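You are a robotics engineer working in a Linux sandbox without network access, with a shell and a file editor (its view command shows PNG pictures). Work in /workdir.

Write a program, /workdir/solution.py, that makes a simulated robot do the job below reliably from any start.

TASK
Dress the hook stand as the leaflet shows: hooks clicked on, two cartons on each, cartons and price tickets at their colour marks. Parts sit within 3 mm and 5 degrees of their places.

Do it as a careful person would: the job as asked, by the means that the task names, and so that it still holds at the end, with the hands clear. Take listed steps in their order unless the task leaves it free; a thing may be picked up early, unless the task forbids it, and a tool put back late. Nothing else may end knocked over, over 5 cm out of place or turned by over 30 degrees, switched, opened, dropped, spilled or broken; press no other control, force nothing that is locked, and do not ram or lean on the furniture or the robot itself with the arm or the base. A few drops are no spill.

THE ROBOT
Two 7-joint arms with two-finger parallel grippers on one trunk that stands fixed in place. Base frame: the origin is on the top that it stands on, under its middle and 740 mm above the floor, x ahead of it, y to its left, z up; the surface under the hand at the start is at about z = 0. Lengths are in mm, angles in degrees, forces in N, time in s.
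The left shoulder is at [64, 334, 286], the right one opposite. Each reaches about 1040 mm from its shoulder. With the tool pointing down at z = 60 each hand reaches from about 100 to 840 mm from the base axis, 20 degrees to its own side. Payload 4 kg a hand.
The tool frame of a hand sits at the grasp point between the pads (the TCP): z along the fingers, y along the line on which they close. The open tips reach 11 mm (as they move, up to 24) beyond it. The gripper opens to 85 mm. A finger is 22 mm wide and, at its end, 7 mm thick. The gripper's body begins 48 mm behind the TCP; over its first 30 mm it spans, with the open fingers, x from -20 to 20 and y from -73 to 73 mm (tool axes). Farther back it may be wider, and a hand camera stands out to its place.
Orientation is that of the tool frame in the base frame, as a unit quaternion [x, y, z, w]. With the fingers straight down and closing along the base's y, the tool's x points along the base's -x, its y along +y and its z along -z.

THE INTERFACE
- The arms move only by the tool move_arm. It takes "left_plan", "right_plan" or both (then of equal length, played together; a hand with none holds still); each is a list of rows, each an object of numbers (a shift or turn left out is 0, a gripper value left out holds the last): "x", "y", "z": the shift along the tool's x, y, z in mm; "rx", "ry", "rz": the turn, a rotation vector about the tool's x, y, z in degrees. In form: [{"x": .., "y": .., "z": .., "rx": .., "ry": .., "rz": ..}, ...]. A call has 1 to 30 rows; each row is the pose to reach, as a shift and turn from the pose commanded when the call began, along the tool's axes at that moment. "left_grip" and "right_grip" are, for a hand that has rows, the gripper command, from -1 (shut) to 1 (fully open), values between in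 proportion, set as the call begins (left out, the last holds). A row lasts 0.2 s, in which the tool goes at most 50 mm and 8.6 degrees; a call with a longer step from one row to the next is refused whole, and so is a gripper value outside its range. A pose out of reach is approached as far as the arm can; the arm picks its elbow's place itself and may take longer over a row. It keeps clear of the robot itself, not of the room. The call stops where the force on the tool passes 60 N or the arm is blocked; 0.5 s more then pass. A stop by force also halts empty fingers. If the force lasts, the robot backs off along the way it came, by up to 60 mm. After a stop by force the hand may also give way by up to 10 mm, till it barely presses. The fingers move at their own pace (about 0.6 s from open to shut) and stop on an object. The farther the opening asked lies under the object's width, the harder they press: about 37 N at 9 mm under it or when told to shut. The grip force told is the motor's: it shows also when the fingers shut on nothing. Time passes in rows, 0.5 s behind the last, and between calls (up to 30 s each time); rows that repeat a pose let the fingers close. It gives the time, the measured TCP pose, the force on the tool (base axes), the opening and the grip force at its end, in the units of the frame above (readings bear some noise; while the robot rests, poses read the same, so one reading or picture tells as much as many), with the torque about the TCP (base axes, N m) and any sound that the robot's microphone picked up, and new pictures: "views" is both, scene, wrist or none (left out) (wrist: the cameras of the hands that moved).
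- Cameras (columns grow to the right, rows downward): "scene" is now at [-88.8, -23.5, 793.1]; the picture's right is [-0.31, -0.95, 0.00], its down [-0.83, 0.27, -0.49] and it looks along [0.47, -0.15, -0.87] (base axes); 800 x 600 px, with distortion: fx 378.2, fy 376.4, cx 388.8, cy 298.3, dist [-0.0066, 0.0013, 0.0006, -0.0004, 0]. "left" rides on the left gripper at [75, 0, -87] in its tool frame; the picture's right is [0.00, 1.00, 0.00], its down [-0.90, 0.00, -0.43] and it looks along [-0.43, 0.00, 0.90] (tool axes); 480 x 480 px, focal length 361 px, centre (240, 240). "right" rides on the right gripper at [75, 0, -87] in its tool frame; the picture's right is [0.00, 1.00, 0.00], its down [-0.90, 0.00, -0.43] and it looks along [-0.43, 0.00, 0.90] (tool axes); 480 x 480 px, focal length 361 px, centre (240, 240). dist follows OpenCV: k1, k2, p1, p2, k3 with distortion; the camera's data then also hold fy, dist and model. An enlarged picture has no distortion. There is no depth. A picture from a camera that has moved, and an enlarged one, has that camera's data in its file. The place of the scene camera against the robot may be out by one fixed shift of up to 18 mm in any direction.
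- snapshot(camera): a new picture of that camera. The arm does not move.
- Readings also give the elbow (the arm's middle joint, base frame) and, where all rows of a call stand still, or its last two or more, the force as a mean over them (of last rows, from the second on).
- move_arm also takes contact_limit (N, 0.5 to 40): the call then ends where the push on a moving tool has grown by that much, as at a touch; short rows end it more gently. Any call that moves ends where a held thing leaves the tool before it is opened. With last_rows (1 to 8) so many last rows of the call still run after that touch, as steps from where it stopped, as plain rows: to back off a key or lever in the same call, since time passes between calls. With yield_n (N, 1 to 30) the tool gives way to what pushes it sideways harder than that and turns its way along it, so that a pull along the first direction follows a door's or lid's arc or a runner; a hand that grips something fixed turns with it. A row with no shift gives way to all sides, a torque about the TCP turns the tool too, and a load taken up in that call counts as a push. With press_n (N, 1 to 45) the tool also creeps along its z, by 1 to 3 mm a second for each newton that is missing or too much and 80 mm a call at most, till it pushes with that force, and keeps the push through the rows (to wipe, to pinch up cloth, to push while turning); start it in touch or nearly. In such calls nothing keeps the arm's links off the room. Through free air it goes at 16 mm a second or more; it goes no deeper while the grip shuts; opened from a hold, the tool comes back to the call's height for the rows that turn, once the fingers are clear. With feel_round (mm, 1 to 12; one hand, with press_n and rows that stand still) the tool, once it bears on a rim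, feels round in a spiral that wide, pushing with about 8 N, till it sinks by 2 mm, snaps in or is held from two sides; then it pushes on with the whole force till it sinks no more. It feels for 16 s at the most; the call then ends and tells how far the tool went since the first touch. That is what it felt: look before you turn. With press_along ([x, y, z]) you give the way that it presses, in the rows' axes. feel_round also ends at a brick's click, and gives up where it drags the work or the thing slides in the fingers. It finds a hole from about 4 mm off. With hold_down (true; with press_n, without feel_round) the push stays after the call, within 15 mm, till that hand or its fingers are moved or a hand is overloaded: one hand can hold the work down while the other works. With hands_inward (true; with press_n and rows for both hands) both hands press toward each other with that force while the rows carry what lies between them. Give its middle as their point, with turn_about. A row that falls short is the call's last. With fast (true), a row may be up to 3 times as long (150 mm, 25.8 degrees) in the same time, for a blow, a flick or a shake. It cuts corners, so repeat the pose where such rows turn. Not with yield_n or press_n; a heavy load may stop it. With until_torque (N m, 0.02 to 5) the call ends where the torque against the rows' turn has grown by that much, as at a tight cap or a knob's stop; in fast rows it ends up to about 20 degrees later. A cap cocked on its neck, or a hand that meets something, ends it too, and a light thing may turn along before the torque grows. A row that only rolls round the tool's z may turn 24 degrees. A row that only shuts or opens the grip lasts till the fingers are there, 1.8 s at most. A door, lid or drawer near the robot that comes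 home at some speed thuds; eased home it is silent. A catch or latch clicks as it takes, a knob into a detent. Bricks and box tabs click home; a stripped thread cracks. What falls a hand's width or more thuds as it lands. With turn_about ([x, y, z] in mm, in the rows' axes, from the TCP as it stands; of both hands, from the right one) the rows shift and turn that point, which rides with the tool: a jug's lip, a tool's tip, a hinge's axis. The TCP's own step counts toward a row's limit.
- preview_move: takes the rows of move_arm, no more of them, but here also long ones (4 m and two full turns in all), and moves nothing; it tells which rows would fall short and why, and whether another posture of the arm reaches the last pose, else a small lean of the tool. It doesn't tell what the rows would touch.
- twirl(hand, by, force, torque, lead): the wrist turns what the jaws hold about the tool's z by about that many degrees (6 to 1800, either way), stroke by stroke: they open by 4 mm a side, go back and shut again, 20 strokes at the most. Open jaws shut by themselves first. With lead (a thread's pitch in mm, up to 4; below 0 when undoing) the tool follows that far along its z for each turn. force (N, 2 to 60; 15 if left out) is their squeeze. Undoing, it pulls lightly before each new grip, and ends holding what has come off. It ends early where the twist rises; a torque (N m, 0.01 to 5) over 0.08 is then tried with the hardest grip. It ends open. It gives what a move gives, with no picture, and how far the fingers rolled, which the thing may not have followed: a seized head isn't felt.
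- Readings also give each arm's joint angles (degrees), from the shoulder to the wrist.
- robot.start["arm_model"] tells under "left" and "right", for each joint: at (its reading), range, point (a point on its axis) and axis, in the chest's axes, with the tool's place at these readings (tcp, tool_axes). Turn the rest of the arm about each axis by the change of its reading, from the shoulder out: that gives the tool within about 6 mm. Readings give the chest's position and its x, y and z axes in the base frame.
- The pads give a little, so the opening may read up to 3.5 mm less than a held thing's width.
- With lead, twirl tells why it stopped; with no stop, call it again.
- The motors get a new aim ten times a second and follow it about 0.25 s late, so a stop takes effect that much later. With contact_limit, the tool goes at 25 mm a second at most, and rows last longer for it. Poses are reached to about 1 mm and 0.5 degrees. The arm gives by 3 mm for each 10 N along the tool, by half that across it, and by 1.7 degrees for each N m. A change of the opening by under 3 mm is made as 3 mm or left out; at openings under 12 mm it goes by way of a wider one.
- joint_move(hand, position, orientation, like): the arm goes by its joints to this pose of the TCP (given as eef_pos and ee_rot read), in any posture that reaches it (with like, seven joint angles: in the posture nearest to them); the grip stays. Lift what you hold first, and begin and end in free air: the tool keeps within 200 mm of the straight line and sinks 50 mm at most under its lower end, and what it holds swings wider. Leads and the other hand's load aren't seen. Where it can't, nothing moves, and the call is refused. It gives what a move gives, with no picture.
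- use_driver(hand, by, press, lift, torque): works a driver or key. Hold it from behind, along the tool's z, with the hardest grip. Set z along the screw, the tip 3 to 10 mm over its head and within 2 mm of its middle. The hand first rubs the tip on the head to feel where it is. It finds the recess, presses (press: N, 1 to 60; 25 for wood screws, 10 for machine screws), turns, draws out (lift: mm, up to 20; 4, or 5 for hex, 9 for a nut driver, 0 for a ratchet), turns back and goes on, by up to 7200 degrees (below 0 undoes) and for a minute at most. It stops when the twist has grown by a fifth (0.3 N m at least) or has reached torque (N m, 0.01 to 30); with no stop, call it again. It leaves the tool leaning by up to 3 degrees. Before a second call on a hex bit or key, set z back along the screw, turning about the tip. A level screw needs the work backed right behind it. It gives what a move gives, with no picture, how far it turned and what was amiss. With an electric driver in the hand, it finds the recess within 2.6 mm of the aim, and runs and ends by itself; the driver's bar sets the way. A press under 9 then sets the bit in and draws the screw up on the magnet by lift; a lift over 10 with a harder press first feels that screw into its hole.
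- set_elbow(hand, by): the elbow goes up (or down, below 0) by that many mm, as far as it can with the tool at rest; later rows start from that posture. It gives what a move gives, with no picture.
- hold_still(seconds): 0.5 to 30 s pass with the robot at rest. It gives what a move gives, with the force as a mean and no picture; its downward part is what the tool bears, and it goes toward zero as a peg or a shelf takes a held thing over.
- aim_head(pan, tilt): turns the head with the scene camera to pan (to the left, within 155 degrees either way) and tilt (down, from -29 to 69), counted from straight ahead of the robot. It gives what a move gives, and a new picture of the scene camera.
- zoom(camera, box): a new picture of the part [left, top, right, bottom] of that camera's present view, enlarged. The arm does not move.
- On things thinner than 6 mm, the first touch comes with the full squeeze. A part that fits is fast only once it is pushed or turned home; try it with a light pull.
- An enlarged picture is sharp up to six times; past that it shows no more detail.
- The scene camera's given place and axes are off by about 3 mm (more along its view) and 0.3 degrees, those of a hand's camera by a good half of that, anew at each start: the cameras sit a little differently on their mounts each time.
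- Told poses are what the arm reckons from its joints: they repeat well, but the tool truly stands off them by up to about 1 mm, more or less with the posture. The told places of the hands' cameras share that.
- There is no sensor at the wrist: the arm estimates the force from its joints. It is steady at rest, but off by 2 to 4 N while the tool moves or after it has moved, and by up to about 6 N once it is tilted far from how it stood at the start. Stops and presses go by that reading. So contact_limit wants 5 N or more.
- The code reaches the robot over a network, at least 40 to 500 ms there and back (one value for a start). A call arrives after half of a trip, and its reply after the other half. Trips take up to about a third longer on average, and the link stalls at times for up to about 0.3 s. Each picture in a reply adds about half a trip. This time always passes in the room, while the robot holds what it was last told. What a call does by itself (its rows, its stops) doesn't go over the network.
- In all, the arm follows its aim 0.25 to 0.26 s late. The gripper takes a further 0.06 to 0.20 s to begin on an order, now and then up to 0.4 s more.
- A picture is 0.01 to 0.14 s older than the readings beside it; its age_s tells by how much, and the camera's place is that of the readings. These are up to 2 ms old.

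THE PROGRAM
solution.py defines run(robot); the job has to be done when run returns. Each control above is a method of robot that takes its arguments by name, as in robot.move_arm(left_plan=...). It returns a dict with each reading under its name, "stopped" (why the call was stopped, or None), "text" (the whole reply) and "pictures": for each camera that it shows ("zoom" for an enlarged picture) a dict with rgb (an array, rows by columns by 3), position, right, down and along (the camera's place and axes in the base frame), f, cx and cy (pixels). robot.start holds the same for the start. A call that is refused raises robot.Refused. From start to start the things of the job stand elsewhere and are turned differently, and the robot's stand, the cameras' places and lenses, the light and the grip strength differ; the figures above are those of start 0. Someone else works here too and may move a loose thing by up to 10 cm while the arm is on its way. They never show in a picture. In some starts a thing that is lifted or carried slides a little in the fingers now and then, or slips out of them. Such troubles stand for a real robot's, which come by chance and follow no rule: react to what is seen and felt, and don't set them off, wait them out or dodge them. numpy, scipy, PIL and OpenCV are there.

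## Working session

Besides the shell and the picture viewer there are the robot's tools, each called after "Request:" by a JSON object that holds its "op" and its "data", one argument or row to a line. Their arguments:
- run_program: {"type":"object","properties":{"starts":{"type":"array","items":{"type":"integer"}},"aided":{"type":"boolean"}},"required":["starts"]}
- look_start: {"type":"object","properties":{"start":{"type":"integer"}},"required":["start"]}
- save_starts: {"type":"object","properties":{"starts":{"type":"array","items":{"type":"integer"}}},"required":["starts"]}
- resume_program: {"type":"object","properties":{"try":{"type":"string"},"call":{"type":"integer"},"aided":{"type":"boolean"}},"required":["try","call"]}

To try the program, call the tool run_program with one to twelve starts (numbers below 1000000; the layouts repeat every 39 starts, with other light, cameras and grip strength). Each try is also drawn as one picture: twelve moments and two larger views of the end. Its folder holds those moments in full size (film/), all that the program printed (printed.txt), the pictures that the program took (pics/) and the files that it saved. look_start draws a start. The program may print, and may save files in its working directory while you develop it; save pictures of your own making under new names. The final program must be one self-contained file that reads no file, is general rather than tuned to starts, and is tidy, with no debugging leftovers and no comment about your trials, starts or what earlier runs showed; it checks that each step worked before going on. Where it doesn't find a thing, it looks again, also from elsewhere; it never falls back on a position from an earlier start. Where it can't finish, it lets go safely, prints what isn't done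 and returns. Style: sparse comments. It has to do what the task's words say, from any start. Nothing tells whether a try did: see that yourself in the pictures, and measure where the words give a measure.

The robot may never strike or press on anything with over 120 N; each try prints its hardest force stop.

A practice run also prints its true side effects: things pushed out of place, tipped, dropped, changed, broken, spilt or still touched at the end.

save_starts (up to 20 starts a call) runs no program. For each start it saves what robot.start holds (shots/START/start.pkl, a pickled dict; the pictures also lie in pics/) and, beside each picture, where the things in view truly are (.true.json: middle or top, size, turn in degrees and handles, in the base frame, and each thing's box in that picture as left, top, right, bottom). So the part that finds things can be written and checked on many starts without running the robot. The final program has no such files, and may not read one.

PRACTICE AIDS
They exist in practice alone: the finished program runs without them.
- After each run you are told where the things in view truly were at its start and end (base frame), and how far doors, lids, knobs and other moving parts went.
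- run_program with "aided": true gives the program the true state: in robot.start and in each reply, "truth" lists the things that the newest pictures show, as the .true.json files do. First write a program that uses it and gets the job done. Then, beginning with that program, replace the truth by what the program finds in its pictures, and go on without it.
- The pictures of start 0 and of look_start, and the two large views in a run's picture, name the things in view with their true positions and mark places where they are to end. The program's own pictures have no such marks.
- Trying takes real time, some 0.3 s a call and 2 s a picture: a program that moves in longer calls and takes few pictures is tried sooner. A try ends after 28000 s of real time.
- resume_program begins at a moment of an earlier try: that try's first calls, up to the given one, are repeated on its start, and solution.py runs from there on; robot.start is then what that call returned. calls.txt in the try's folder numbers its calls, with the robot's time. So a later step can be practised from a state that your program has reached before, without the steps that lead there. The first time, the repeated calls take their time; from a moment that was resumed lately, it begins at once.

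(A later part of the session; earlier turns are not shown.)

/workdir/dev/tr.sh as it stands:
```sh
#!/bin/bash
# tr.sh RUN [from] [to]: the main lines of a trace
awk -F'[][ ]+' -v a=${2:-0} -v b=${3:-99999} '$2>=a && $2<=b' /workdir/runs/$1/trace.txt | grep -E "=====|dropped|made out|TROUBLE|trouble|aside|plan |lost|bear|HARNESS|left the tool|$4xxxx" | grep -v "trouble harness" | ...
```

Request:
{"op": "run_program", "data": {
  "starts": [26,19,3,13,23,32,0,7],
  "aided": true
}}

```text
start 26: the program ran to its end; ended at 906 s after 475 calls; force stops 0; side effects: none; picture: runs/032_start26/film.png
truly, at the start (base frame, mm): plaster carton middle [343.0, -404.0, 49.0], turned -152.0 degrees; plaster carton middle [198.0, 329.0, 49.0], turned -18.0 degrees; plaster ticket middle [-30.0, 102.0, 27.0], turned 98.0 degrees; floss carton middle [323.0, 200.0, 49.0], turned 169.0 degrees; floss carton middle [332.0, -513.0, 49.0], turned 119.0 degrees; floss ticket middle [42.0, 112.0, 27.0], turned 98.0 degrees; bud carton middle [257.0, -494.0, 49.0], turned 144.0 degrees; bud carton middle [158.0, 167.0, 49.0], turned -91.0 degrees; bud ticket middle [-65.0, 97.0, 27.0], turned 98.0 degrees; hair tie carton middle [194.0, 409.0, 49.0], turned 88.0 degrees; hair tie carton middle [92.0, -533.0, 49.0], turned -75.0 degrees; hair tie ticket middle [6.0, 107.0, 27.0], turned 98.0 degrees; loop hook middle [247.0, -416.0, 11.0], turned 97.0 degrees; loop hook middle [228.0, -331.0, 11.0], turned 101.0 degrees; loop hook middle [316.0, 148.0, 11.0], turned 95.0 degrees; hook stand middle [205.0, -100.0, 90.0], turned 90.0 degrees
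truly, at the end (base frame, mm): plaster carton middle [182.0, -229.0, 116.0], turned -91.0 degrees; plaster carton middle [210.0, -228.0, 119.0], turned -90.0 degrees; plaster ticket middle [273.0, -230.0, 31.0], turned 90.0 degrees; floss carton middle [183.0, -142.0, 117.0], turned 90.0 degrees; floss carton middle [210.0, -143.0, 119.0], turned -90.0 degrees; floss ticket middle [273.0, -143.0, 31.0], turned 90.0 degrees; bud carton middle [182.0, -56.0, 116.0], turned 90.0 degrees; bud carton middle [211.0, -56.0, 119.0], turned -90.0 degrees; bud ticket middle [273.0, -57.0, 31.0], turned 89.0 degrees; hair tie carton middle [211.0, 29.0, 119.0], turned 90.0 degrees; hair tie carton middle [182.0, 29.0, 116.0], turned -90.0 degrees; hair tie ticket middle [273.0, 30.0, 31.0], turned 89.0 degrees; loop hook middle [194.0, -57.0, 165.0], turned 90.0 degrees; loop hook middle [194.0, -229.0, 165.0], turned 89.0 degrees; loop hook middle [194.0, 29.0, 165.0], turned 90.0 degrees; loop hook middle [194.0, -143.0, 165.0], turned 90.0 degrees
The stand is dressed.
calls 475 clock 905.7 cpu 96

start 19: the program ran to its end; ended at 892 s after 416 calls; force stops 0; side effects: none; picture: runs/032_start19/film.png
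truly, at the start (base frame, mm): plaster carton middle [357.0, -197.0, 49.0], turned -171.0 degrees; plaster carton middle [180.0, 671.0, 49.0], turned -94.0 degrees; plaster ticket middle [77.0, 507.0, 27.0], turned 67.0 degrees; floss carton middle [378.0, 564.0, 49.0], turned 79.0 degrees; floss carton middle [255.0, -307.0, 49.0], turned -64.0 degrees; floss ticket middle [143.0, 478.0, 27.0], turned 67.0 degrees; bud carton middle [365.0, -280.0, 49.0], turned 83.0 degrees; bud carton middle [244.0, 598.0, 49.0], turned 37.0 degrees; bud ticket middle [43.0, 521.0, 27.0], turned 67.0 degrees; hair tie carton middle [275.0, 686.0, 49.0], turned -134.0 degrees; hair tie carton middle [262.0, -212.0, 49.0], turned -141.0 degrees; hair tie ticket middle [110.0, 493.0, 27.0], turned 67.0 degrees; loop hook middle [293.0, -111.0, 11.0], turned 88.0 degrees; loop hook middle [138.0, -58.0, 11.0], turned 59.0 degrees; loop hook middle [125.0, -164.0, 11.0], turned 62.0 degrees; loop hook middle [279.0, 460.0, 11.0], turned 73.0 degrees
truly, at the end (base frame, mm): plaster carton middle [182.0, 70.0, 116.0], turned 90.0 degrees; plaster carton middle [210.0, 72.0, 119.0], turned -90.0 degrees; plaster ticket middle [273.0, 71.0, 31.0], turned -89.0 degrees; floss carton middle [182.0, 156.0, 116.0], turned -91.0 degrees; floss carton middle [210.0, 157.0, 119.0], turned -90.0 degrees; floss ticket middle [273.0, 157.0, 31.0], turned -90.0 degrees; bud carton middle [182.0, 244.0, 116.0], turned 90.0 degrees; bud carton middle [210.0, 243.0, 119.0], turned -90.0 degrees; bud ticket middle [273.0, 243.0, 31.0], turned -90.0 degrees; hair tie carton middle [210.0, 329.0, 119.0], turned 90.0 degrees; hair tie carton middle [182.0, 329.0, 117.0], turned 90.0 degrees;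 hair tie ticket middle [273.0, 330.0, 31.0], turned -90.0 degrees; loop hook middle [194.0, 71.0, 165.0], turned 89.0 degrees; loop hook middle [194.0, 157.0, 165.0], turned 90.0 degrees; loop hook middle [194.0, 329.0, 165.0], turned 89.0 degrees; loop hook middle [194.0, 244.0, 165.0], turned 91.0 degrees
The stand is dressed.
calls 416 clock 891.3 cpu 78

start 3: the program ran to its end; ended at 939 s after 402 calls; force stops 0; side effects: none; picture: runs/032_start3/film.png
truly, at the start (base frame, mm): plaster carton middle [429.0, -609.0, 49.0], turned 21.0 degrees; plaster carton middle [237.0, 52.0, 49.0], turned -66.0 degrees; plaster ticket middle [153.0, -140.0, 27.0], turned 77.0 degrees; floss carton middle [481.0, 64.0, 49.0], turned -101.0 degrees; floss carton middle [293.0, -656.0, 49.0], turned -164.0 degrees; floss ticket middle [223.0, -156.0, 27.0], turned 77.0 degrees; bud carton middle [417.0, -731.0, 49.0], turned 11.0 degrees; bud carton middle [299.0, 73.0, 49.0], turned 110.0 degrees; bud ticket middle [118.0, -131.0, 27.0], turned 77.0 degrees; hair tie carton middle [457.0, 181.0, 49.0], turned -19.0 degrees; hair tie carton middle [351.0, -578.0, 49.0], turned 91.0 degrees; hair tie ticket middle [188.0, -148.0, 27.0], turned 77.0 degrees; loop hook middle [466.0, -547.0, 11.0], turned 104.0 degrees; loop hook middle [273.0, -548.0, 11.0], turned 73.0 degrees; loop hook middle [372.0, -37.0, 11.0], turned 61.0 degrees; hook stand middle [355.0, -300.0, 90.0], turned 90.0 degrees
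truly, at the end (base frame, mm): plaster carton middle [361.0, -429.0, 119.0], turned 90.0 degrees; plaster carton middle [332.0, -430.0, 116.0], turned -90.0 degrees; plaster ticket middle [423.0, -430.0, 31.0], turned 89.0 degrees; floss carton middle [332.0, -344.0, 117.0], turned 90.0 degrees; floss carton middle [360.0, -343.0, 119.0], turned -90.0 degrees; floss ticket middle [423.0, -343.0, 31.0], turned -91.0 degrees; bud carton middle [333.0, -257.0, 117.0], turned -90.0 degrees; bud carton middle [360.0, -257.0, 119.0], turned 90.0 degrees; bud ticket middle [423.0, -258.0, 31.0], turned 90.0 degrees; hair tie carton middle [332.0, -171.0, 116.0], turned 90.0 degrees; hair tie carton middle [361.0, -172.0, 119.0], turned 90.0 degrees; hair tie ticket middle [423.0, -171.0, 31.0], turned -91.0 degrees; loop hook middle [344.0, -257.0, 165.0], turned 90.0 degrees; loop hook middle [344.0, -343.0, 165.0], turned 89.0 degrees; loop hook middle [344.0, -171.0, 165.0], turned 90.0 degrees; loop hook middle [344.0, -429.0, 165.0], turned 89.0 degrees
The stand is dressed.
calls 402 clock 938.9 cpu 364

start 13: the program ran to its end; ended at 327 s after 168 calls; force stops 0; side effects: none; picture: runs/032_start13/film.png
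truly, at the start (base frame, mm): plaster carton middle [487.0, -595.0, 49.0], turned -26.0 degrees; plaster carton middle [446.0, 281.0, 49.0], turned -161.0 degrees; plaster ticket middle [240.0, 35.0, 27.0], turned 101.0 degrees; floss carton middle [460.0, 72.0, 49.0], turned 55.0 degrees; floss carton middle [420.0, -697.0, 49.0], turned 86.0 degrees; floss ticket middle [311.0, 50.0, 27.0], turned 101.0 degrees; bud carton middle [480.0, -688.0, 49.0], turned 16.0 degrees; bud carton middle [241.0, 160.0, 49.0], turned 58.0 degrees; bud ticket middle [205.0, 28.0, 27.0], turned 101.0 degrees; hair tie carton middle [461.0, 189.0, 49.0], turned 113.0 degrees; hair tie carton middle [375.0, -626.0, 49.0], turned 103.0 degrees; hair tie ticket middle [275.0, 42.0, 27.0], turned 101.0 degrees; loop hook middle [463.0, -529.0, 11.0], turned 95.0 degrees; loop hook middle [246.0, -480.0, 11.0], turned 82.0 degrees; loop hook middle [254.0, -577.0, 11.0], turned 123.0 degrees; loop hook middle [480.0, -20.0, 11.0], turned 90.0 degrees
truly, at the end (base frame, mm): plaster carton middle [487.0, -595.0, 49.0], turned -26.0 degrees; plaster carton middle [446.0, 281.0, 49.0], turned -161.0 degrees; plaster ticket middle [240.0, 35.0, 27.0], turned 101.0 degrees; floss carton middle [420.0, -697.0, 49.0], turned 86.0 degrees; floss ticket middle [311.0, 50.0, 27.0], turned 101.0 degrees; bud carton middle [480.0, -688.0, 49.0], turned 16.0 degrees; bud carton middle [241.0, 160.0, 49.0], turned 58.0 degrees; bud ticket middle [205.0, 28.0, 27.0], turned 101.0 degrees; hair tie carton middle [461.0, 189.0, 49.0], turned 113.0 degrees; hair tie carton middle [375.0, -626.0, 49.0], turned 103.0 degrees; hair tie ticket middle [275.0, 42.0, 27.0], turned 101.0 degrees;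 loop hook middle [463.0, -529.0, 11.0], turned 95.0 degrees; loop hook middle [250.0, -444.0, 13.0], turned 157.0 degrees; loop hook middle [344.0, -380.0, 165.0], turned 89.0 degrees; loop hook middle [344.0, -293.0, 166.0], turned 90.0 degrees; hook stand middle [355.0, -250.0, 90.0], turned 90.0 degrees
Stopped: the hook at the green mark can't be fitted.
Not done: hook at the green mark, hook at the blue mark, hook at the yellow mark, back red carton, back green carton, back blue carton, back yellow carton, front red carton, front green carton, front blue carton, front yellow carton, red ticket, green ticket, blue ticket, yellow ticket.
calls 168 clock 327.1 cpu 98

start 23: the program ran to its end; ended at 790 s after 353 calls; force stops 0; side effects: none; picture: runs/032_start23/film.png
truly, at the start (base frame, mm): plaster carton middle [423.0, -656.0, 49.0], turned 88.0 degrees; plaster carton middle [295.0, 210.0, 49.0], turned 54.0 degrees; plaster ticket middle [132.0, -9.0, 27.0], turned 55.0 degrees; floss carton middle [445.0, 34.0, 49.0], turned 129.0 degrees; floss ticket middle [191.0, -50.0, 27.0], turned 55.0 degrees; bud carton middle [478.0, -766.0, 49.0], turned -40.0 degrees; bud carton middle [201.0, 113.0, 49.0], turned 103.0 degrees; bud ticket middle [102.0, 11.0, 27.0], turned 55.0 degrees; hair tie carton middle [443.0, 220.0, 49.0], turned -119.0 degrees; hair tie carton middle [379.0, -556.0, 49.0], turned 81.0 degrees; hair tie ticket middle [162.0, -30.0, 27.0], turned 55.0 degrees; loop hook middle [475.0, -489.0, 11.0], turned 109.0 degrees; loop hook middle [239.0, -504.0, 11.0], turned 84.0 degrees; loop hook middle [237.0, -594.0, 11.0], turned 122.0 degrees; loop hook middle [344.0, -15.0, 11.0], turned 104.0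 degrees; hook stand middle [355.0, -250.0, 90.0], turned 90.0 degrees
truly, at the end (base frame, mm): plaster carton middle [332.0, -379.0, 116.0], turned 90.0 degrees; plaster carton middle [360.0, -379.0, 119.0], turned -90.0 degrees; plaster ticket middle [424.0, -378.0, 31.0], turned 90.0 degrees; floss carton middle [360.0, -293.0, 119.0], turned 90.0 degrees; floss carton middle [332.0, -293.0, 116.0], turned 90.0 degrees; floss ticket middle [423.0, -294.0, 31.0], turned -90.0 degrees; bud carton middle [332.0, -207.0, 116.0], turned -90.0 degrees; bud carton middle [360.0, -208.0, 119.0], turned 90.0 degrees; bud ticket middle [423.0, -207.0, 31.0], turned 90.0 degrees; hair tie carton middle [360.0, -121.0, 119.0], turned 90.0 degrees; hair tie carton middle [332.0, -121.0, 116.0], turned 90.0 degrees; hair tie ticket middle [423.0, -121.0, 31.0], turned 90.0 degrees; loop hook middle [344.0, -207.0, 165.0], turned 90.0 degrees; loop hook middle [344.0, -379.0, 165.0], turned 90.0 degrees; loop hook middle [344.0, -293.0, 165.0], turned 90.0 degrees; loop hook middle [344.0, -121.0, 165.0], turned 90.0 degrees
Stopped: the back red carton can't be fitted.
Not done: back red carton, front red carton, red ticket, green ticket.
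calls 353 clock 789.9 cpu 263

start 32: the program ran to its end; ended at 390 s after 187 calls; force stops 0; side effects: none; picture: runs/032_start32/film.png
truly, at the start (base frame, mm): plaster carton middle [482.0, -622.0, 49.0], turned 113.0 degrees; plaster carton middle [359.0, 232.0, 49.0], turned -120.0 degrees; plaster ticket middle [255.0, 7.0, 27.0], turned 83.0 degrees; floss carton middle [432.0, 86.0, 49.0], turned 21.0 degrees; floss carton middle [286.0, -653.0, 49.0], turned -169.0 degrees; floss ticket middle [327.0, -2.0, 27.0], turned 83.0 degrees; bud carton middle [414.0, -798.0, 49.0], turned 122.0 degrees; bud carton middle [292.0, 149.0, 49.0], turned 106.0 degrees; bud ticket middle [220.0, 11.0, 27.0], turned 83.0 degrees; hair tie carton middle [425.0, 168.0, 49.0], turned 77.0 degrees; hair tie carton middle [411.0, -668.0, 49.0], turned -137.0 degrees; hair tie ticket middle [291.0, 3.0, 27.0], turned 83.0 degrees; loop hook middle [477.0, -526.0, 11.0], turned 70.0 degrees; loop hook middle [299.0, -502.0, 11.0], turned 68.0 degrees; loop hook middle [203.0, -586.0, 11.0], turned 73.0 degrees; loop hook middle [414.0, 6.0, 11.0], turned 81.0 degrees
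truly, at the end (base frame, mm): plaster carton middle [482.0, -622.0, 49.0], turned 113.0 degrees; plaster carton middle [359.0, 232.0, 49.0], turned -120.0 degrees; plaster ticket middle [255.0, 7.0, 27.0], turned 83.0 degrees; floss carton middle [286.0, -653.0, 49.0], turned -169.0 degrees; floss ticket middle [327.0, -2.0, 27.0], turned 83.0 degrees; bud carton middle [414.0, -798.0, 49.0], turned 122.0 degrees; bud ticket middle [220.0, 11.0, 27.0], turned 83.0 degrees; hair tie carton middle [425.0, 168.0, 49.0], turned 77.0 degrees; hair tie carton middle [411.0, -668.0, 49.0], turned -137.0 degrees; hair tie ticket middle [291.0, 3.0, 27.0], turned 83.0 degrees; loop hook middle [477.0, -526.0, 11.0], turned 70.0 degrees; loop hook middle [299.0, -502.0, 11.0], turned 68.0 degrees; loop hook middle [344.0, -379.0, 165.0], turned 90.0 degrees; loop hook middle [344.0, -293.0, 166.0], turned 90.0 degrees; hook stand middle [355.0, -250.0, 90.0], turned 90.0 degrees; ticket holder middle [273.0, 5.0, 8.0], turned 83.0 degrees
Stopped: the hook at the green mark can't be fitted.
Not done: hook at the green mark, hook at the blue mark, hook at the yellow mark, back red carton, back green carton, back blue carton, back yellow carton, front red carton, front green carton, front blue carton, front yellow carton, red ticket, green ticket, blue ticket, yellow ticket.
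calls 186 clock 390.2 cpu 140

start 0: the program ran to its end; ended at 680 s after 312 calls; force stops 0; side effects: none; picture: runs/032_start0/film.png
truly, at the start (base frame, mm): plaster carton middle [433.0, -698.0, 49.0], turned -33.0 degrees; plaster carton middle [294.0, 147.0, 49.0], turned -141.0 degrees; plaster ticket middle [165.0, -24.0, 27.0], turned 69.0 degrees; floss carton middle [437.0, -3.0, 49.0], turned 138.0 degrees; floss carton middle [390.0, -616.0, 49.0], turned -67.0 degrees; floss ticket middle [232.0, -50.0, 27.0], turned 69.0 degrees; bud carton middle [355.0, -726.0, 49.0], turned 159.0 degrees; bud carton middle [355.0, 81.0, 49.0], turned -159.0 degrees; bud ticket middle [132.0, -11.0, 27.0], turned 69.0 degrees; hair tie carton middle [313.0, 249.0, 49.0], turned 47.0 degrees; hair tie carton middle [284.0, -619.0, 49.0], turned 81.0 degrees; hair tie ticket middle [199.0, -37.0, 27.0], turned 69.0 degrees; loop hook middle [413.0, -535.0, 11.0], turned 90.0 degrees; loop hook middle [245.0, -539.0, 11.0], turned 75.0 degrees; loop hook middle [188.0, -618.0, 11.0], turned 97.0 degrees; loop hook middle [365.0, -65.0, 11.0], turned 97.0 degrees
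truly, at the end (base frame, mm): plaster carton middle [282.0, -430.0, 116.0], turned 90.0 degrees; plaster carton middle [311.0, -429.0, 119.0], turned 90.0 degrees; plaster ticket middle [374.0, -428.0, 31.0], turned 90.0 degrees; floss carton middle [283.0, -343.0, 117.0], turned 91.0 degrees; floss carton middle [310.0, -343.0, 119.0], turned -90.0 degrees; floss ticket middle [373.0, -343.0, 31.0], turned -89.0 degrees; bud carton middle [282.0, -257.0, 116.0], turned 90.0 degrees; bud carton middle [311.0, -257.0, 119.0], turned 90.0 degrees; bud ticket middle [373.0, -257.0, 31.0], turned 90.0 degrees; hair tie carton middle [282.0, -170.0, 116.0], turned -90.0 degrees; hair tie carton middle [311.0, -171.0, 119.0], turned 90.0 degrees; hair tie ticket middle [373.0, -171.0, 31.0], turned 89.0 degrees; loop hook middle [294.0, -257.0, 165.0], turned 90.0 degrees; loop hook middle [294.0, -171.0, 165.0], turned 90.0 degrees; loop hook middle [294.0, -343.0, 165.0], turned 90.0 degrees; loop hook middle [294.0, -429.0, 165.0], turned 90.0 degrees
Stopped: the back red carton can't be fitted.
Not done: back red carton, front red carton.
calls 312 clock 680.1 cpu 243

start 7: the program ran to its end; ended at 717 s after 322 calls; force stops 0; side effects: none; picture: runs/032_start7/film.png
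truly, at the start (base frame, mm): plaster carton middle [420.0, -636.0, 49.0], turned 163.0 degrees; plaster carton middle [239.0, 128.0, 49.0], turned -178.0 degrees; plaster ticket middle [126.0, -2.0, 27.0], turned 125.0 degrees; floss carton middle [468.0, 0.0, 49.0], turned -77.0 degrees; floss ticket middle [186.0, 39.0, 27.0], turned 125.0 degrees; bud carton middle [286.0, -787.0, 49.0], turned 23.0 degrees; bud carton middle [430.0, 140.0, 49.0], turned -122.0 degrees; bud ticket middle [97.0, -23.0, 27.0], turned 125.0 degrees; hair tie carton middle [496.0, 92.0, 49.0], turned 61.0 degrees; hair tie carton middle [319.0, -647.0, 49.0], turned 93.0 degrees; hair tie ticket middle [156.0, 18.0, 27.0], turned 125.0 degrees; loop hook middle [479.0, -532.0, 11.0], turned 87.0 degrees; loop hook middle [316.0, -475.0, 11.0], turned 90.0 degrees; loop hook middle [230.0, -537.0, 11.0], turned 85.0 degrees; loop hook middle [349.0, -1.0, 11.0], turned 97.0 degrees; hook stand middle [355.0, -250.0, 90.0], turned 90.0 degrees
truly, at the end (base frame, mm): plaster carton middle [334.0, -379.0, 117.0], turned 90.0 degrees; plaster carton middle [361.0, -379.0, 119.0], turned 90.0 degrees; plaster ticket middle [423.0, -378.0, 31.0], turned 91.0 degrees; floss carton middle [332.0, -293.0, 116.0], turned 90.0 degrees; floss carton middle [360.0, -293.0, 119.0], turned -90.0 degrees; floss ticket middle [423.0, -293.0, 31.0], turned 90.0 degrees; bud carton middle [333.0, -207.0, 117.0], turned 90.0 degrees; bud carton middle [360.0, -208.0, 119.0], turned 90.0 degrees; bud ticket middle [423.0, -207.0, 31.0], turned 91.0 degrees; hair tie carton middle [360.0, -121.0, 119.0], turned -90.0 degrees; hair tie carton middle [333.0, -121.0, 117.0], turned 90.0 degrees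; hair tie ticket middle [423.0, -121.0, 31.0], turned 90.0 degrees; loop hook middle [344.0, -293.0, 165.0], turned 90.0 degrees; loop hook middle [344.0, -121.0, 165.0], turned 91.0 degrees; loop hook middle [344.0, -379.0, 165.0], turned 90.0 degrees; loop hook middle [344.0, -207.0, 165.0], turned 90.0 degrees
Stopped: the back red carton can't be fitted.
Not done: back red carton, front red carton.
calls 322 clock 717.3 cpu 195
```

```bash
cd /workdir; dev/tr.sh 032_start13 30 200 "calibrate|" | head -70
```

```text
[ 40   90.4] ===== hook at the green mark
[ 40   90.4] plan fit metal [203.3, -474.7, -0.4, -7.4, 4.9, -0.1] 24.0 [0.0, 20.0, 180.0] (52, 2) None
[ 46  102.1]   ! the held thing left the tool []
[ 46  102.1] TROUBLE the held thing left the tool
[ 48  104.7] dropped [ 204. -473.    0.]
[ 48  104.7] ===== hook at the green mark
[ 59  126.0]   made out 284 metal [207.4, -441.6, 14.8, -23.0, 4.0, -88.1]
[ 59  126.0] plan swap metal [438.6, -20.0, -0.6, -0.7, 5.0, -0.3] 14.0 [0.0, -2.5, 180.0] (46, 2) None
[ 69  151.3] calibrate [305.8, -249.2, -0.3, -0.0, -0.0, 0.0] [   0.94 3221.      0.97] ['red', 'green', 'blue', 'yellow'] [42. 42. 42. 42.] [42. 42. 42. 42.]
[ 69  151.3] plan fit metal [438.6, -20.0, -0.6, -0.7, 5.0, -0.3] 14.0 [0.0, -2.5, 180.0] (46, 2) None
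[ 87  190.6] trouble the hook did not click
[ 88  192.2] ===== hook at the blue mark
[ 88  192.2] plan swap metal [305.1, -292.0, 151.4, -0.2, -0.7, 0.1] 2.0 [90.0, 0.0, 180.0] (36.3, 2) [269.2, -740.0, 0.6, -0.0, 5.0, 0.0]
[ 89  192.2] TROUBLE left hand would fall short: row 1, 2, 3, 4 (row 1: joint 4, 6 at its end (1 is at the shoulder); short by 20.0 mm and 0.0 degrees; no clear posture reache
[ 90  196.4] ===== hook at the blue mark
[ 90  196.4] plan swap metal [305.1, -292.0, 151.4, -0.2, -0.7, 0.1] 2.0 [90.0, 0.0, 180.0] (36.3, 2) [269.2, -740.0, 0.6, -0.0, 5.0, 0.0]
[ 91  196.4] TROUBLE left hand would fall short: row 1, 2, 3, 4 (row 1: joint 4, 6 at its end (1 is at the shoulder); short by 20.0 mm and 0.0 degrees; no clear posture reache
[ 92  200.7] ===== hook at the yellow mark
[ 92  200.7] plan swap metal [305.1, -292.0, 151.4, -0.2, -0.7, 0.1] 2.0 [90.0, 0.0, 180.0] (36.3, 2) [269.2, -740.0, 0.6, -0.0, 5.0, 0.0]
[ 93  200.7] TROUBLE left hand would fall short: row 1, 2, 3, 4 (row 1: joint 4, 6 at its end (1 is at the shoulder); short by 20.0 mm and 0.0 degrees; no clear posture reache
[ 94  204.8] ===== hook at the yellow mark
[ 94  204.8] plan swap metal [305.1, -292.0, 151.4, -0.2, -0.7, 0.1] 2.0 [90.0, 0.0, 180.0] (36.3, 2) [269.2, -740.0, 0.6, -0.0, 5.0, 0.0]
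[ 95  204.8] TROUBLE left hand would fall short: row 1, 2, 3, 4 (row 1: joint 4, 6 at its end (1 is at the shoulder); short by 20.0 mm and 0.0 degrees; no clear posture reache
[ 96  208.8] ===== hook at the green mark
[ 96  208.8] plan press metal [305.1, -292.0, 151.4, -0.2, -0.7, 0.1] None None None None
[ 97  208.8] TROUBLE left hand would fall short: row 1, 2, 3, 4 (row 1: joint 4, 6 at its end (1 is at the shoulder); short by 20.0 mm and 0.0 degrees; no clear posture reache
[ 98  210.5] ===== hook at the green mark
[ 98  210.5] plan press metal [305.1, -292.0, 151.4, -0.2, -0.7, 0.1] None None None None
[ 99  210.5] TROUBLE left hand would fall short: row 1, 2, 3, 4 (row 1: joint 4, 6 at its end (1 is at the shoulder); short by 20.0 mm and 0.0 degrees; no clear posture reache
[100  212.2] ===== hook at the blue mark
[100  212.2] plan swap metal [305.1, -292.0, 151.4, -0.2, -0.7, 0.1] 2.0 [90.0, 0.0, 180.0] (36.3, 2) [269.2, -740.0, 0.6, -0.0, 5.0, 0.0]
[101  212.2] TROUBLE left hand would fall short: row 1, 2, 3, 4 (row 1: joint 4, 6 at its end (1 is at the shoulder); short by 20.0 mm and 0.0 degrees; no clear posture reache
[102  216.3] ===== hook at the blue mark
[102  216.3] plan swap metal [305.1, -292.0, 151.4, -0.2, -0.7, 0.1] 2.0 [90.0, 0.0, 180.0] (36.3, 2) [269.2, -740.0, 0.6, -0.0, 5.0, 0.0]
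[103  216.3] TROUBLE left hand would fall short: row 1, 2, 3, 4 (row 1: joint 4, 6 at its end (1 is at the shoulder); short by 20.0 mm and 0.0 degrees; no clear posture reache
[104  220.4] ===== hook at the yellow mark
[104  220.4] plan swap metal [305.1, -292.0, 151.4, -0.2, -0.7, 0.1] 2.0 [90.0, 0.0, 180.0] (36.3, 2) [269.2, -740.0, 0.6, -0.0, 5.0, 0.0]
[105  220.4] TROUBLE left hand would fall short: row 1, 2, 3, 4 (row 1: joint 4, 6 at its end (1 is at the shoulder); short by 20.0 mm and 0.0 degrees; no clear posture reache
[106  224.4] ===== hook at the yellow mark
[106  224.4] plan swap metal [305.1, -292.0, 151.4, -0.2, -0.7, 0.1] 2.0 [90.0, 0.0, 180.0] (36.3, 2) [269.2, -740.0, 0.6, -0.0, 5.0, 0.0]
[107  224.4] TROUBLE left hand would fall short: row 1, 2, 3, 4 (row 1: joint 4, 6 at its end (1 is at the shoulder); short by 20.0 mm and 0.0 degrees; no clear posture reache
[108  228.2] ===== hook at the green mark
[108  228.2] plan press metal [305.1, -292.0, 151.4, -0.2, -0.7, 0.1] None None None None
[109  228.2] TROUBLE left hand would fall short: row 1, 2, 3, 4 (row 1: joint 4, 6 at its end (1 is at the shoulder); short by 20.0 mm and 0.0 degrees; no clear posture reache
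[110  230.1] ===== hook at the green mark
[110  230.1] plan press metal [305.1, -292.0, 151.4, -0.2, -0.7, 0.1] None None None None
[111  230.1] TROUBLE left hand would fall short: row 1, 2, 3, 4 (row 1: joint 4, 6 at its end (1 is at the shoulder); short by 20.0 mm and 0.0 degrees; no clear posture reache
[112  231.8] ===== hook at the blue mark
[112  231.8] plan swap metal [305.1, -292.0, 151.4, -0.2, -0.7, 0.1] 2.0 [90.0, 0.0, 180.0] (36.3, 2) [269.2, -740.0, 0.6, -0.0, 5.0, 0.0]
[113  231.8] TROUBLE left hand would fall short: row 1, 2, 3, 4 (row 1: joint 4, 6 at its end (1 is at the shoulder); short by 20.0 mm and 0.0 degrees; no clear posture reache
[114  235.8] ===== hook at the blue mark
[114  235.8] plan swap metal [305.1, -292.0, 151.4, -0.2, -0.7, 0.1] 2.0 [90.0, 0.0, 180.0] (36.3, 2) [269.2, -740.0, 0.6, -0.0, 5.0, 0.0]
[115  235.8] TROUBLE left hand would fall short: row 1, 2, 3, 4 (row 1: joint 4, 6 at its end (1 is at the shoulder); short by 20.0 mm and 0.0 degrees; no clear posture reache
[116  239.9] ===== hook at the yellow mark
[116  239.9] plan swap metal [305.1, -292.0, 151.4, -0.2, -0.7, 0.1] 2.0 [90.0, 0.0, 180.0] (36.3, 2) [269.2, -740.0, 0.6, -0.0, 5.0, 0.0]
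[117  239.9] TROUBLE left hand would fall short: row 1, 2, 3, 4 (row 1: joint 4, 6 at its end (1 is at the shoulder); short by 20.0 mm and 0.0 degrees; no clear posture reache
[118  244.2] ===== hook at the yellow mark
[118  244.2] plan swap metal [305.1, -292.0, 151.4, -0.2, -0.7, 0.1] 2.0 [90.0, 0.0, 180.0] (36.3, 2) [269.2, -740.0, 0.6, -0.0, 5.0, 0.0]
[119  244.2] TROUBLE left hand would fall short: row 1, 2, 3, 4 (row 1: joint 4, 6 at its end (1 is at the shoulder); short by 20.0 mm and 0.0 degrees; no clear posture reache
[120  248.2] ===== hook at the green mark
[120  248.2] plan press metal [305.1, -292.0, 151.4, -0.2, -0.7, 0.1] None None None None
[121  248.2] TROUBLE left hand would fall short: row 1, 2, 3, 4 (row 1: joint 4, 6 at its end (1 is at the shoulder); short by 20.0 mm and 0.0 degrees; no clear posture reache
[122  249.9] ===== hook at the green mark
[122  249.9] plan press metal [305.1, -292.0, 151.4, -0.2, -0.7, 0.1] None None None None
[123  249.9] TROUBLE left hand would fall short: row 1, 2, 3, 4 (row 1: joint 4, 6 at its end (1 is at the shoulder); short by 20.0 mm and 0.0 degrees; no clear posture reache
[124  251.6] ===== hook at the blue mark
[124  251.6] plan swap metal [305.1, -292.0, 151.4, -0.2, -0.7, 0.1] 2.0 [90.0, 0.0, 180.0] (36.3, 2) [269.2, -740.0, 0.6, -0.0, 5.0, 0.0]
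[125  251.6] TROUBLE left hand would fall short: row 1, 2, 3, 4 (row 1: joint 4, 6 at its end (1 is at the shoulder); short by 20.0 mm and 0.0 degrees; no clear posture reache
[126  256.0] ===== hook at the blue mark
[126  256.0] plan swap metal [305.1, -292.0, 151.4, -0.2, -0.7, 0.1] 2.0 [90.0, 0.0, 180.0] (36.3, 2) [269.2, -740.0, 0.6, -0.0, 5.0, 0.0]
```

```bash
cd /workdir && dev/tr.sh 032_start0 0 400 "calibrate|" | tail -62
```

```text
[ 10   27.4] calibrate [255.0, -301.6, -0.0, 0.0, -0.0, -0.0] [   0.92 3284.      0.97] ['red', 'green', 'blue', 'yellow'] [42. 42. 42. 42.] [42. 42. 42. 42.]
[ 34   78.1] ===== hook at the red mark
[ 34   78.1] plan fit metal [325.0, -71.4, -0.1, 6.3, 4.9, -0.3] 24.0 [0.0, 20.0, 180.0] (52, 2) None
[ 55  113.8] ===== hook at the green mark
[ 55  113.8] plan fit metal [149.4, -624.1, 1.2, 7.7, 5.2, -0.1] 22.0 [0.0, 10.0, 180.0] (52, 2) None
[ 73  155.3] ===== hook at the blue mark
[ 73  155.3] plan fit metal [372.1, -536.4, 0.7, -0.4, 5.0, -0.1] 17.7 [0.0, 40.0, 180.0] (52, 2) None
[ 89  183.5] ===== hook at the yellow mark
[ 89  183.5] plan fit metal [207.0, -530.7, 0.4, -14.9, 4.9, 0.4] 7.9 [0.0, -2.5, 180.0] (52, 2) None
[111  215.8] ===== back red carton
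[111  215.8] plan fit red [432.8, -699.9, -0.3, 56.4, 0.1, 0.0] 24.0 [0.0, 20.0, 180.0] (76, 2) None
[126  244.0] ===== back green carton
[126  244.0] plan fit green [436.9, -4.6, 0.1, 47.5, 0.1, -0.1] 24.0 [0.0, 20.0, 180.0] (76, 2) None
[139  268.9] ===== back blue carton
[139  268.9] plan fit blue [354.1, -727.8, -0.2, 69.0, 0.4, -0.1] 24.0 [0.0, 20.0, 180.0] (76, 2) None
[152  323.5] ===== back yellow carton
[152  323.5] plan fit yellow [313.3, 246.9, -0.1, 137.2, -0.4, 0.2] 24.0 [0.0, 20.0, 180.0] (76, 2) None
[171  359.1] ===== front red carton
[171  359.1] plan fit red [294.7, 144.3, -0.7, 129.1, 0.2, 0.1] 24.0 [0.0, 20.0, 180.0] (76, 2) None
[186  386.2] ===== front green carton
[186  386.2] plan fit green [389.3, -617.6, -0.4, 23.6, -0.2, -0.1] 24.0 [0.0, 20.0, 180.0] (76, 2) None
[199  408.3] ===== front blue carton
[199  408.3] plan fit blue [356.1, 77.8, -0.5, 111.4, 0.2, 0.1] 24.0 [0.0, 20.0, 180.0] (76, 2) None
[212  463.4] ===== front yellow carton
[212  463.4] plan fit yellow [282.7, -621.2, -1.2, 170.7, -0.2, -0.1] 24.0 [0.0, 20.0, 180.0] (76, 2) None
[233  497.0] ===== red ticket
[233  497.0] plan fit red [163.7, -24.1, 8.1, -22.7, 3.9, 0.2] 20.0 [0.0, 35.0, 180.0] (72, 2) None
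[245  523.2] ===== green ticket
[245  523.2] plan fit green [233.0, -51.7, 7.5, 157.4, 0.5, -0.4] 23.5 [0.0, 27.5, 180.0] (72, 2) None
[262  584.3] ===== blue ticket
[262  584.3] plan fit blue [131.4, -12.3, 7.1, 158.3, -0.2, -0.1] 23.5 [0.0, 27.5, 180.0] (72, 2) None
[274  606.6] ===== yellow ticket
[274  606.6] plan swap yellow [197.8, -37.7, 5.8, 158.7, 0.3, -0.2] 21.1 [0.0, 22.5, 180.0] (72, 2) None
[282  623.1] TROUBLE there is no place to look from
[283  624.7] ===== yellow ticket
[283  624.7] plan fit yellow [197.8, -37.7, 5.8, 158.7, 0.3, -0.2] 21.1 [0.0, 22.5, 180.0] (72, 2) None
[299  650.4] ===== back red carton
[299  650.4] TROUBLE the carton that is in the way can't be taken off
[300  655.0] ===== back red carton
[300  655.0] TROUBLE the carton that is in the way can't be taken off
[301  657.1] ===== back red carton
[301  657.1] TROUBLE the carton that is in the way can't be taken off
[302  659.2] ===== back red carton
[302  659.2] TROUBLE the carton that is in the way can't be taken off
[303  661.3] ===== back red carton
[303  661.3] TROUBLE the carton that is in the way can't be taken off
[304  663.4] ===== back red carton
[304  663.4] TROUBLE the carton that is in the way can't be taken off
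[305  665.5] ===== back red carton
[305  665.5] TROUBLE the carton that is in the way can't be taken off
[306  667.6] ===== back red carton
[306  667.6] TROUBLE the carton that is in the way can't be taken off
[307  669.7] ===== back red carton
[307  669.7] TROUBLE the carton that is in the way can't be taken off
[308  671.8] ===== back red carton
[308  671.8] TROUBLE the carton that is in the way can't be taken off
[309  673.9] ===== back red carton
[309  673.9] TROUBLE the carton that is in the way can't be taken off
[310  675.9] ===== back red carton
[310  675.9] TROUBLE the carton that is in the way can't be taken off
[311  678.0] ===== back red carton
[311  678.0] TROUBLE the carton that is in the way can't be taken off
```

```bash
cd /workdir && dev/tr.sh 032_start26 330 500 ; dev/tr.sh 032_start19 | grep -v "=====" | head -50
```

```text
[335  637.1] ===== front blue carton
[335  637.1] plan fit blue [157.7, 168.3, -0.9, -0.9, 0.2, -0.0] 24.0 [0.0, 20.0, 180.0] (76, 2) None
[348  661.3] ===== front yellow carton
[348  661.3] plan shift yellow [193.3, 410.9, -0.4, -0.6, 0.1, -0.2] 2.0 [90.0, -12.0, 180.0] (44, 2) [220.0, 220.0, 0.0, 0.2, 0.0, 0.0]
[362  685.9] plan fit yellow [220.0, 220.0, 0.0, 0.2, 0.0, 0.0] 24.0 [0.0, 20.0, 180.0] (76, 2) None
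[383  719.4] ===== red ticket
[383  719.4] plan fit red [-29.2, 103.4, 7.2, 8.3, 0.6, -0.0] 20.5 [0.0, 32.5, 180.0] (66, 2) None
[401  760.1] ===== green ticket
[401  760.1] plan shift green [42.9, 114.0, 7.7, 6.8, 0.1, 0.3] 2.0 [-180.0, -12.0, -180.0] (72, 2) [220.0, 220.0, 0.0, 0.1, 0.0, 0.0]
[417  790.1] plan fit green [218.9, 219.6, -0.1, -0.0, -0.1, -0.0] 24.0 [0.0, 30.0, 180.0] (72, 2) None
[434  823.7] ===== blue ticket
[434  823.7] plan fit blue [-65.4, 98.7, 7.2, 8.4, 0.2, -0.3] 17.6 [0.0, 30.0, 180.0] (60, 2) None
[448  859.5] ===== yellow ticket
[448  859.5] plan fit yellow [6.6, 109.8, 6.7, -166.7, -0.4, -0.0] 22.2 [0.0, 22.5, 180.0] (72, 2) None
[ 74  187.1] plan fit metal [250.8, -108.8, 0.3, -1.9, 5.0, 0.3] 24.0 [0.0, 20.0, 180.0] (52, 2) None
[ 90  221.5] plan swap metal [102.6, -37.0, 0.2, -31.0, 4.9, -0.2] 23.0 [0.0, 25.0, 180.0] (52, 2) None
[104  249.3] plan fit metal [102.6, -37.0, 0.2, -31.0, 4.9, -0.2] 23.0 [0.0, 25.0, 180.0] (52, 2) None
[120  283.9] plan swap metal [240.7, 470.9, 0.4, -17.2, 4.9, -0.4] 24.0 [0.0, 20.0, 180.0] (52, 2) None
[126  300.8] plan fit metal [240.7, 470.9, 0.4, -17.2, 4.9, -0.4] 24.0 [0.0, 20.0, 180.0] (52, 2) None
[142  332.9] plan fit metal [88.9, -145.5, 0.2, -27.7, 4.9, 0.2] 22.5 [0.0, 12.5, 180.0] (52, 2) None
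[163  371.8] plan fit red [356.7, -197.3, -0.4, 99.2, 0.2, 0.0] 24.0 [0.0, 20.0, 180.0] (76, 2) None
[178  405.0] plan fit green [377.9, 562.8, -0.8, 169.3, -0.0, 0.1] 24.0 [0.0, 20.0, 180.0] (76, 2) None
[195  442.4] plan swap blue [363.6, -279.3, -0.4, 173.1, -0.1, -0.1] 24.0 [0.0, 20.0, 180.0] (76, 2) None
[199  455.9] plan fit blue [363.6, -279.3, -0.4, 173.1, -0.1, -0.1] 24.0 [0.0, 20.0, 180.0] (76, 2) None
[213  486.7] plan swap yellow [259.9, -212.2, -0.8, 129.7, -0.1, 0.2] 24.0 [0.0, 20.0, 180.0] (76, 2) None
[219  505.6] plan fit yellow [259.9, -212.2, -0.8, 129.7, -0.1, 0.2] 24.0 [0.0, 20.0, 180.0] (76, 2) None
[246  561.4] plan fit red [180.3, 670.9, 0.0, -4.8, -0.1, 0.1] 24.0 [0.0, 20.0, 180.0] (76, 2) None
[264  596.9] plan fit green [254.1, -307.6, -1.5, 26.0, 0.1, -0.0] 24.0 [0.0, 20.0, 180.0] (76, 2) None
[277  626.5] plan fit blue [243.7, 597.5, -0.7, 127.2, -0.4, 0.0] 24.0 [0.0, 20.0, 180.0] (76, 2) None
[297  664.7] plan fit yellow [276.1, 685.8, -0.4, 135.2, -0.1, -0.1] 24.0 [0.0, 20.0, 180.0] (76, 2) None
[322  713.1] plan fit red [78.8, 506.5, 8.1, 155.2, 0.2, -1.1] 24.0 [0.0, 30.0, 180.0] (72, 2) None
[345  754.3] plan fit green [142.7, 478.6, 7.8, 157.1, 0.0, -0.4] 20.5 [0.0, 47.5, 180.0] (72, 2) None
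[365  797.2] plan fit blue [43.9, 521.0, 7.5, 156.9, 0.0, -0.1] 24.0 [0.0, 30.0, 180.0] (72, 2) None
[387  839.0] plan fit yellow [109.4, 492.6, 7.2, 157.8, 0.3, -0.2] 22.5 [0.0, 37.5, 180.0] (72, 2) None
```

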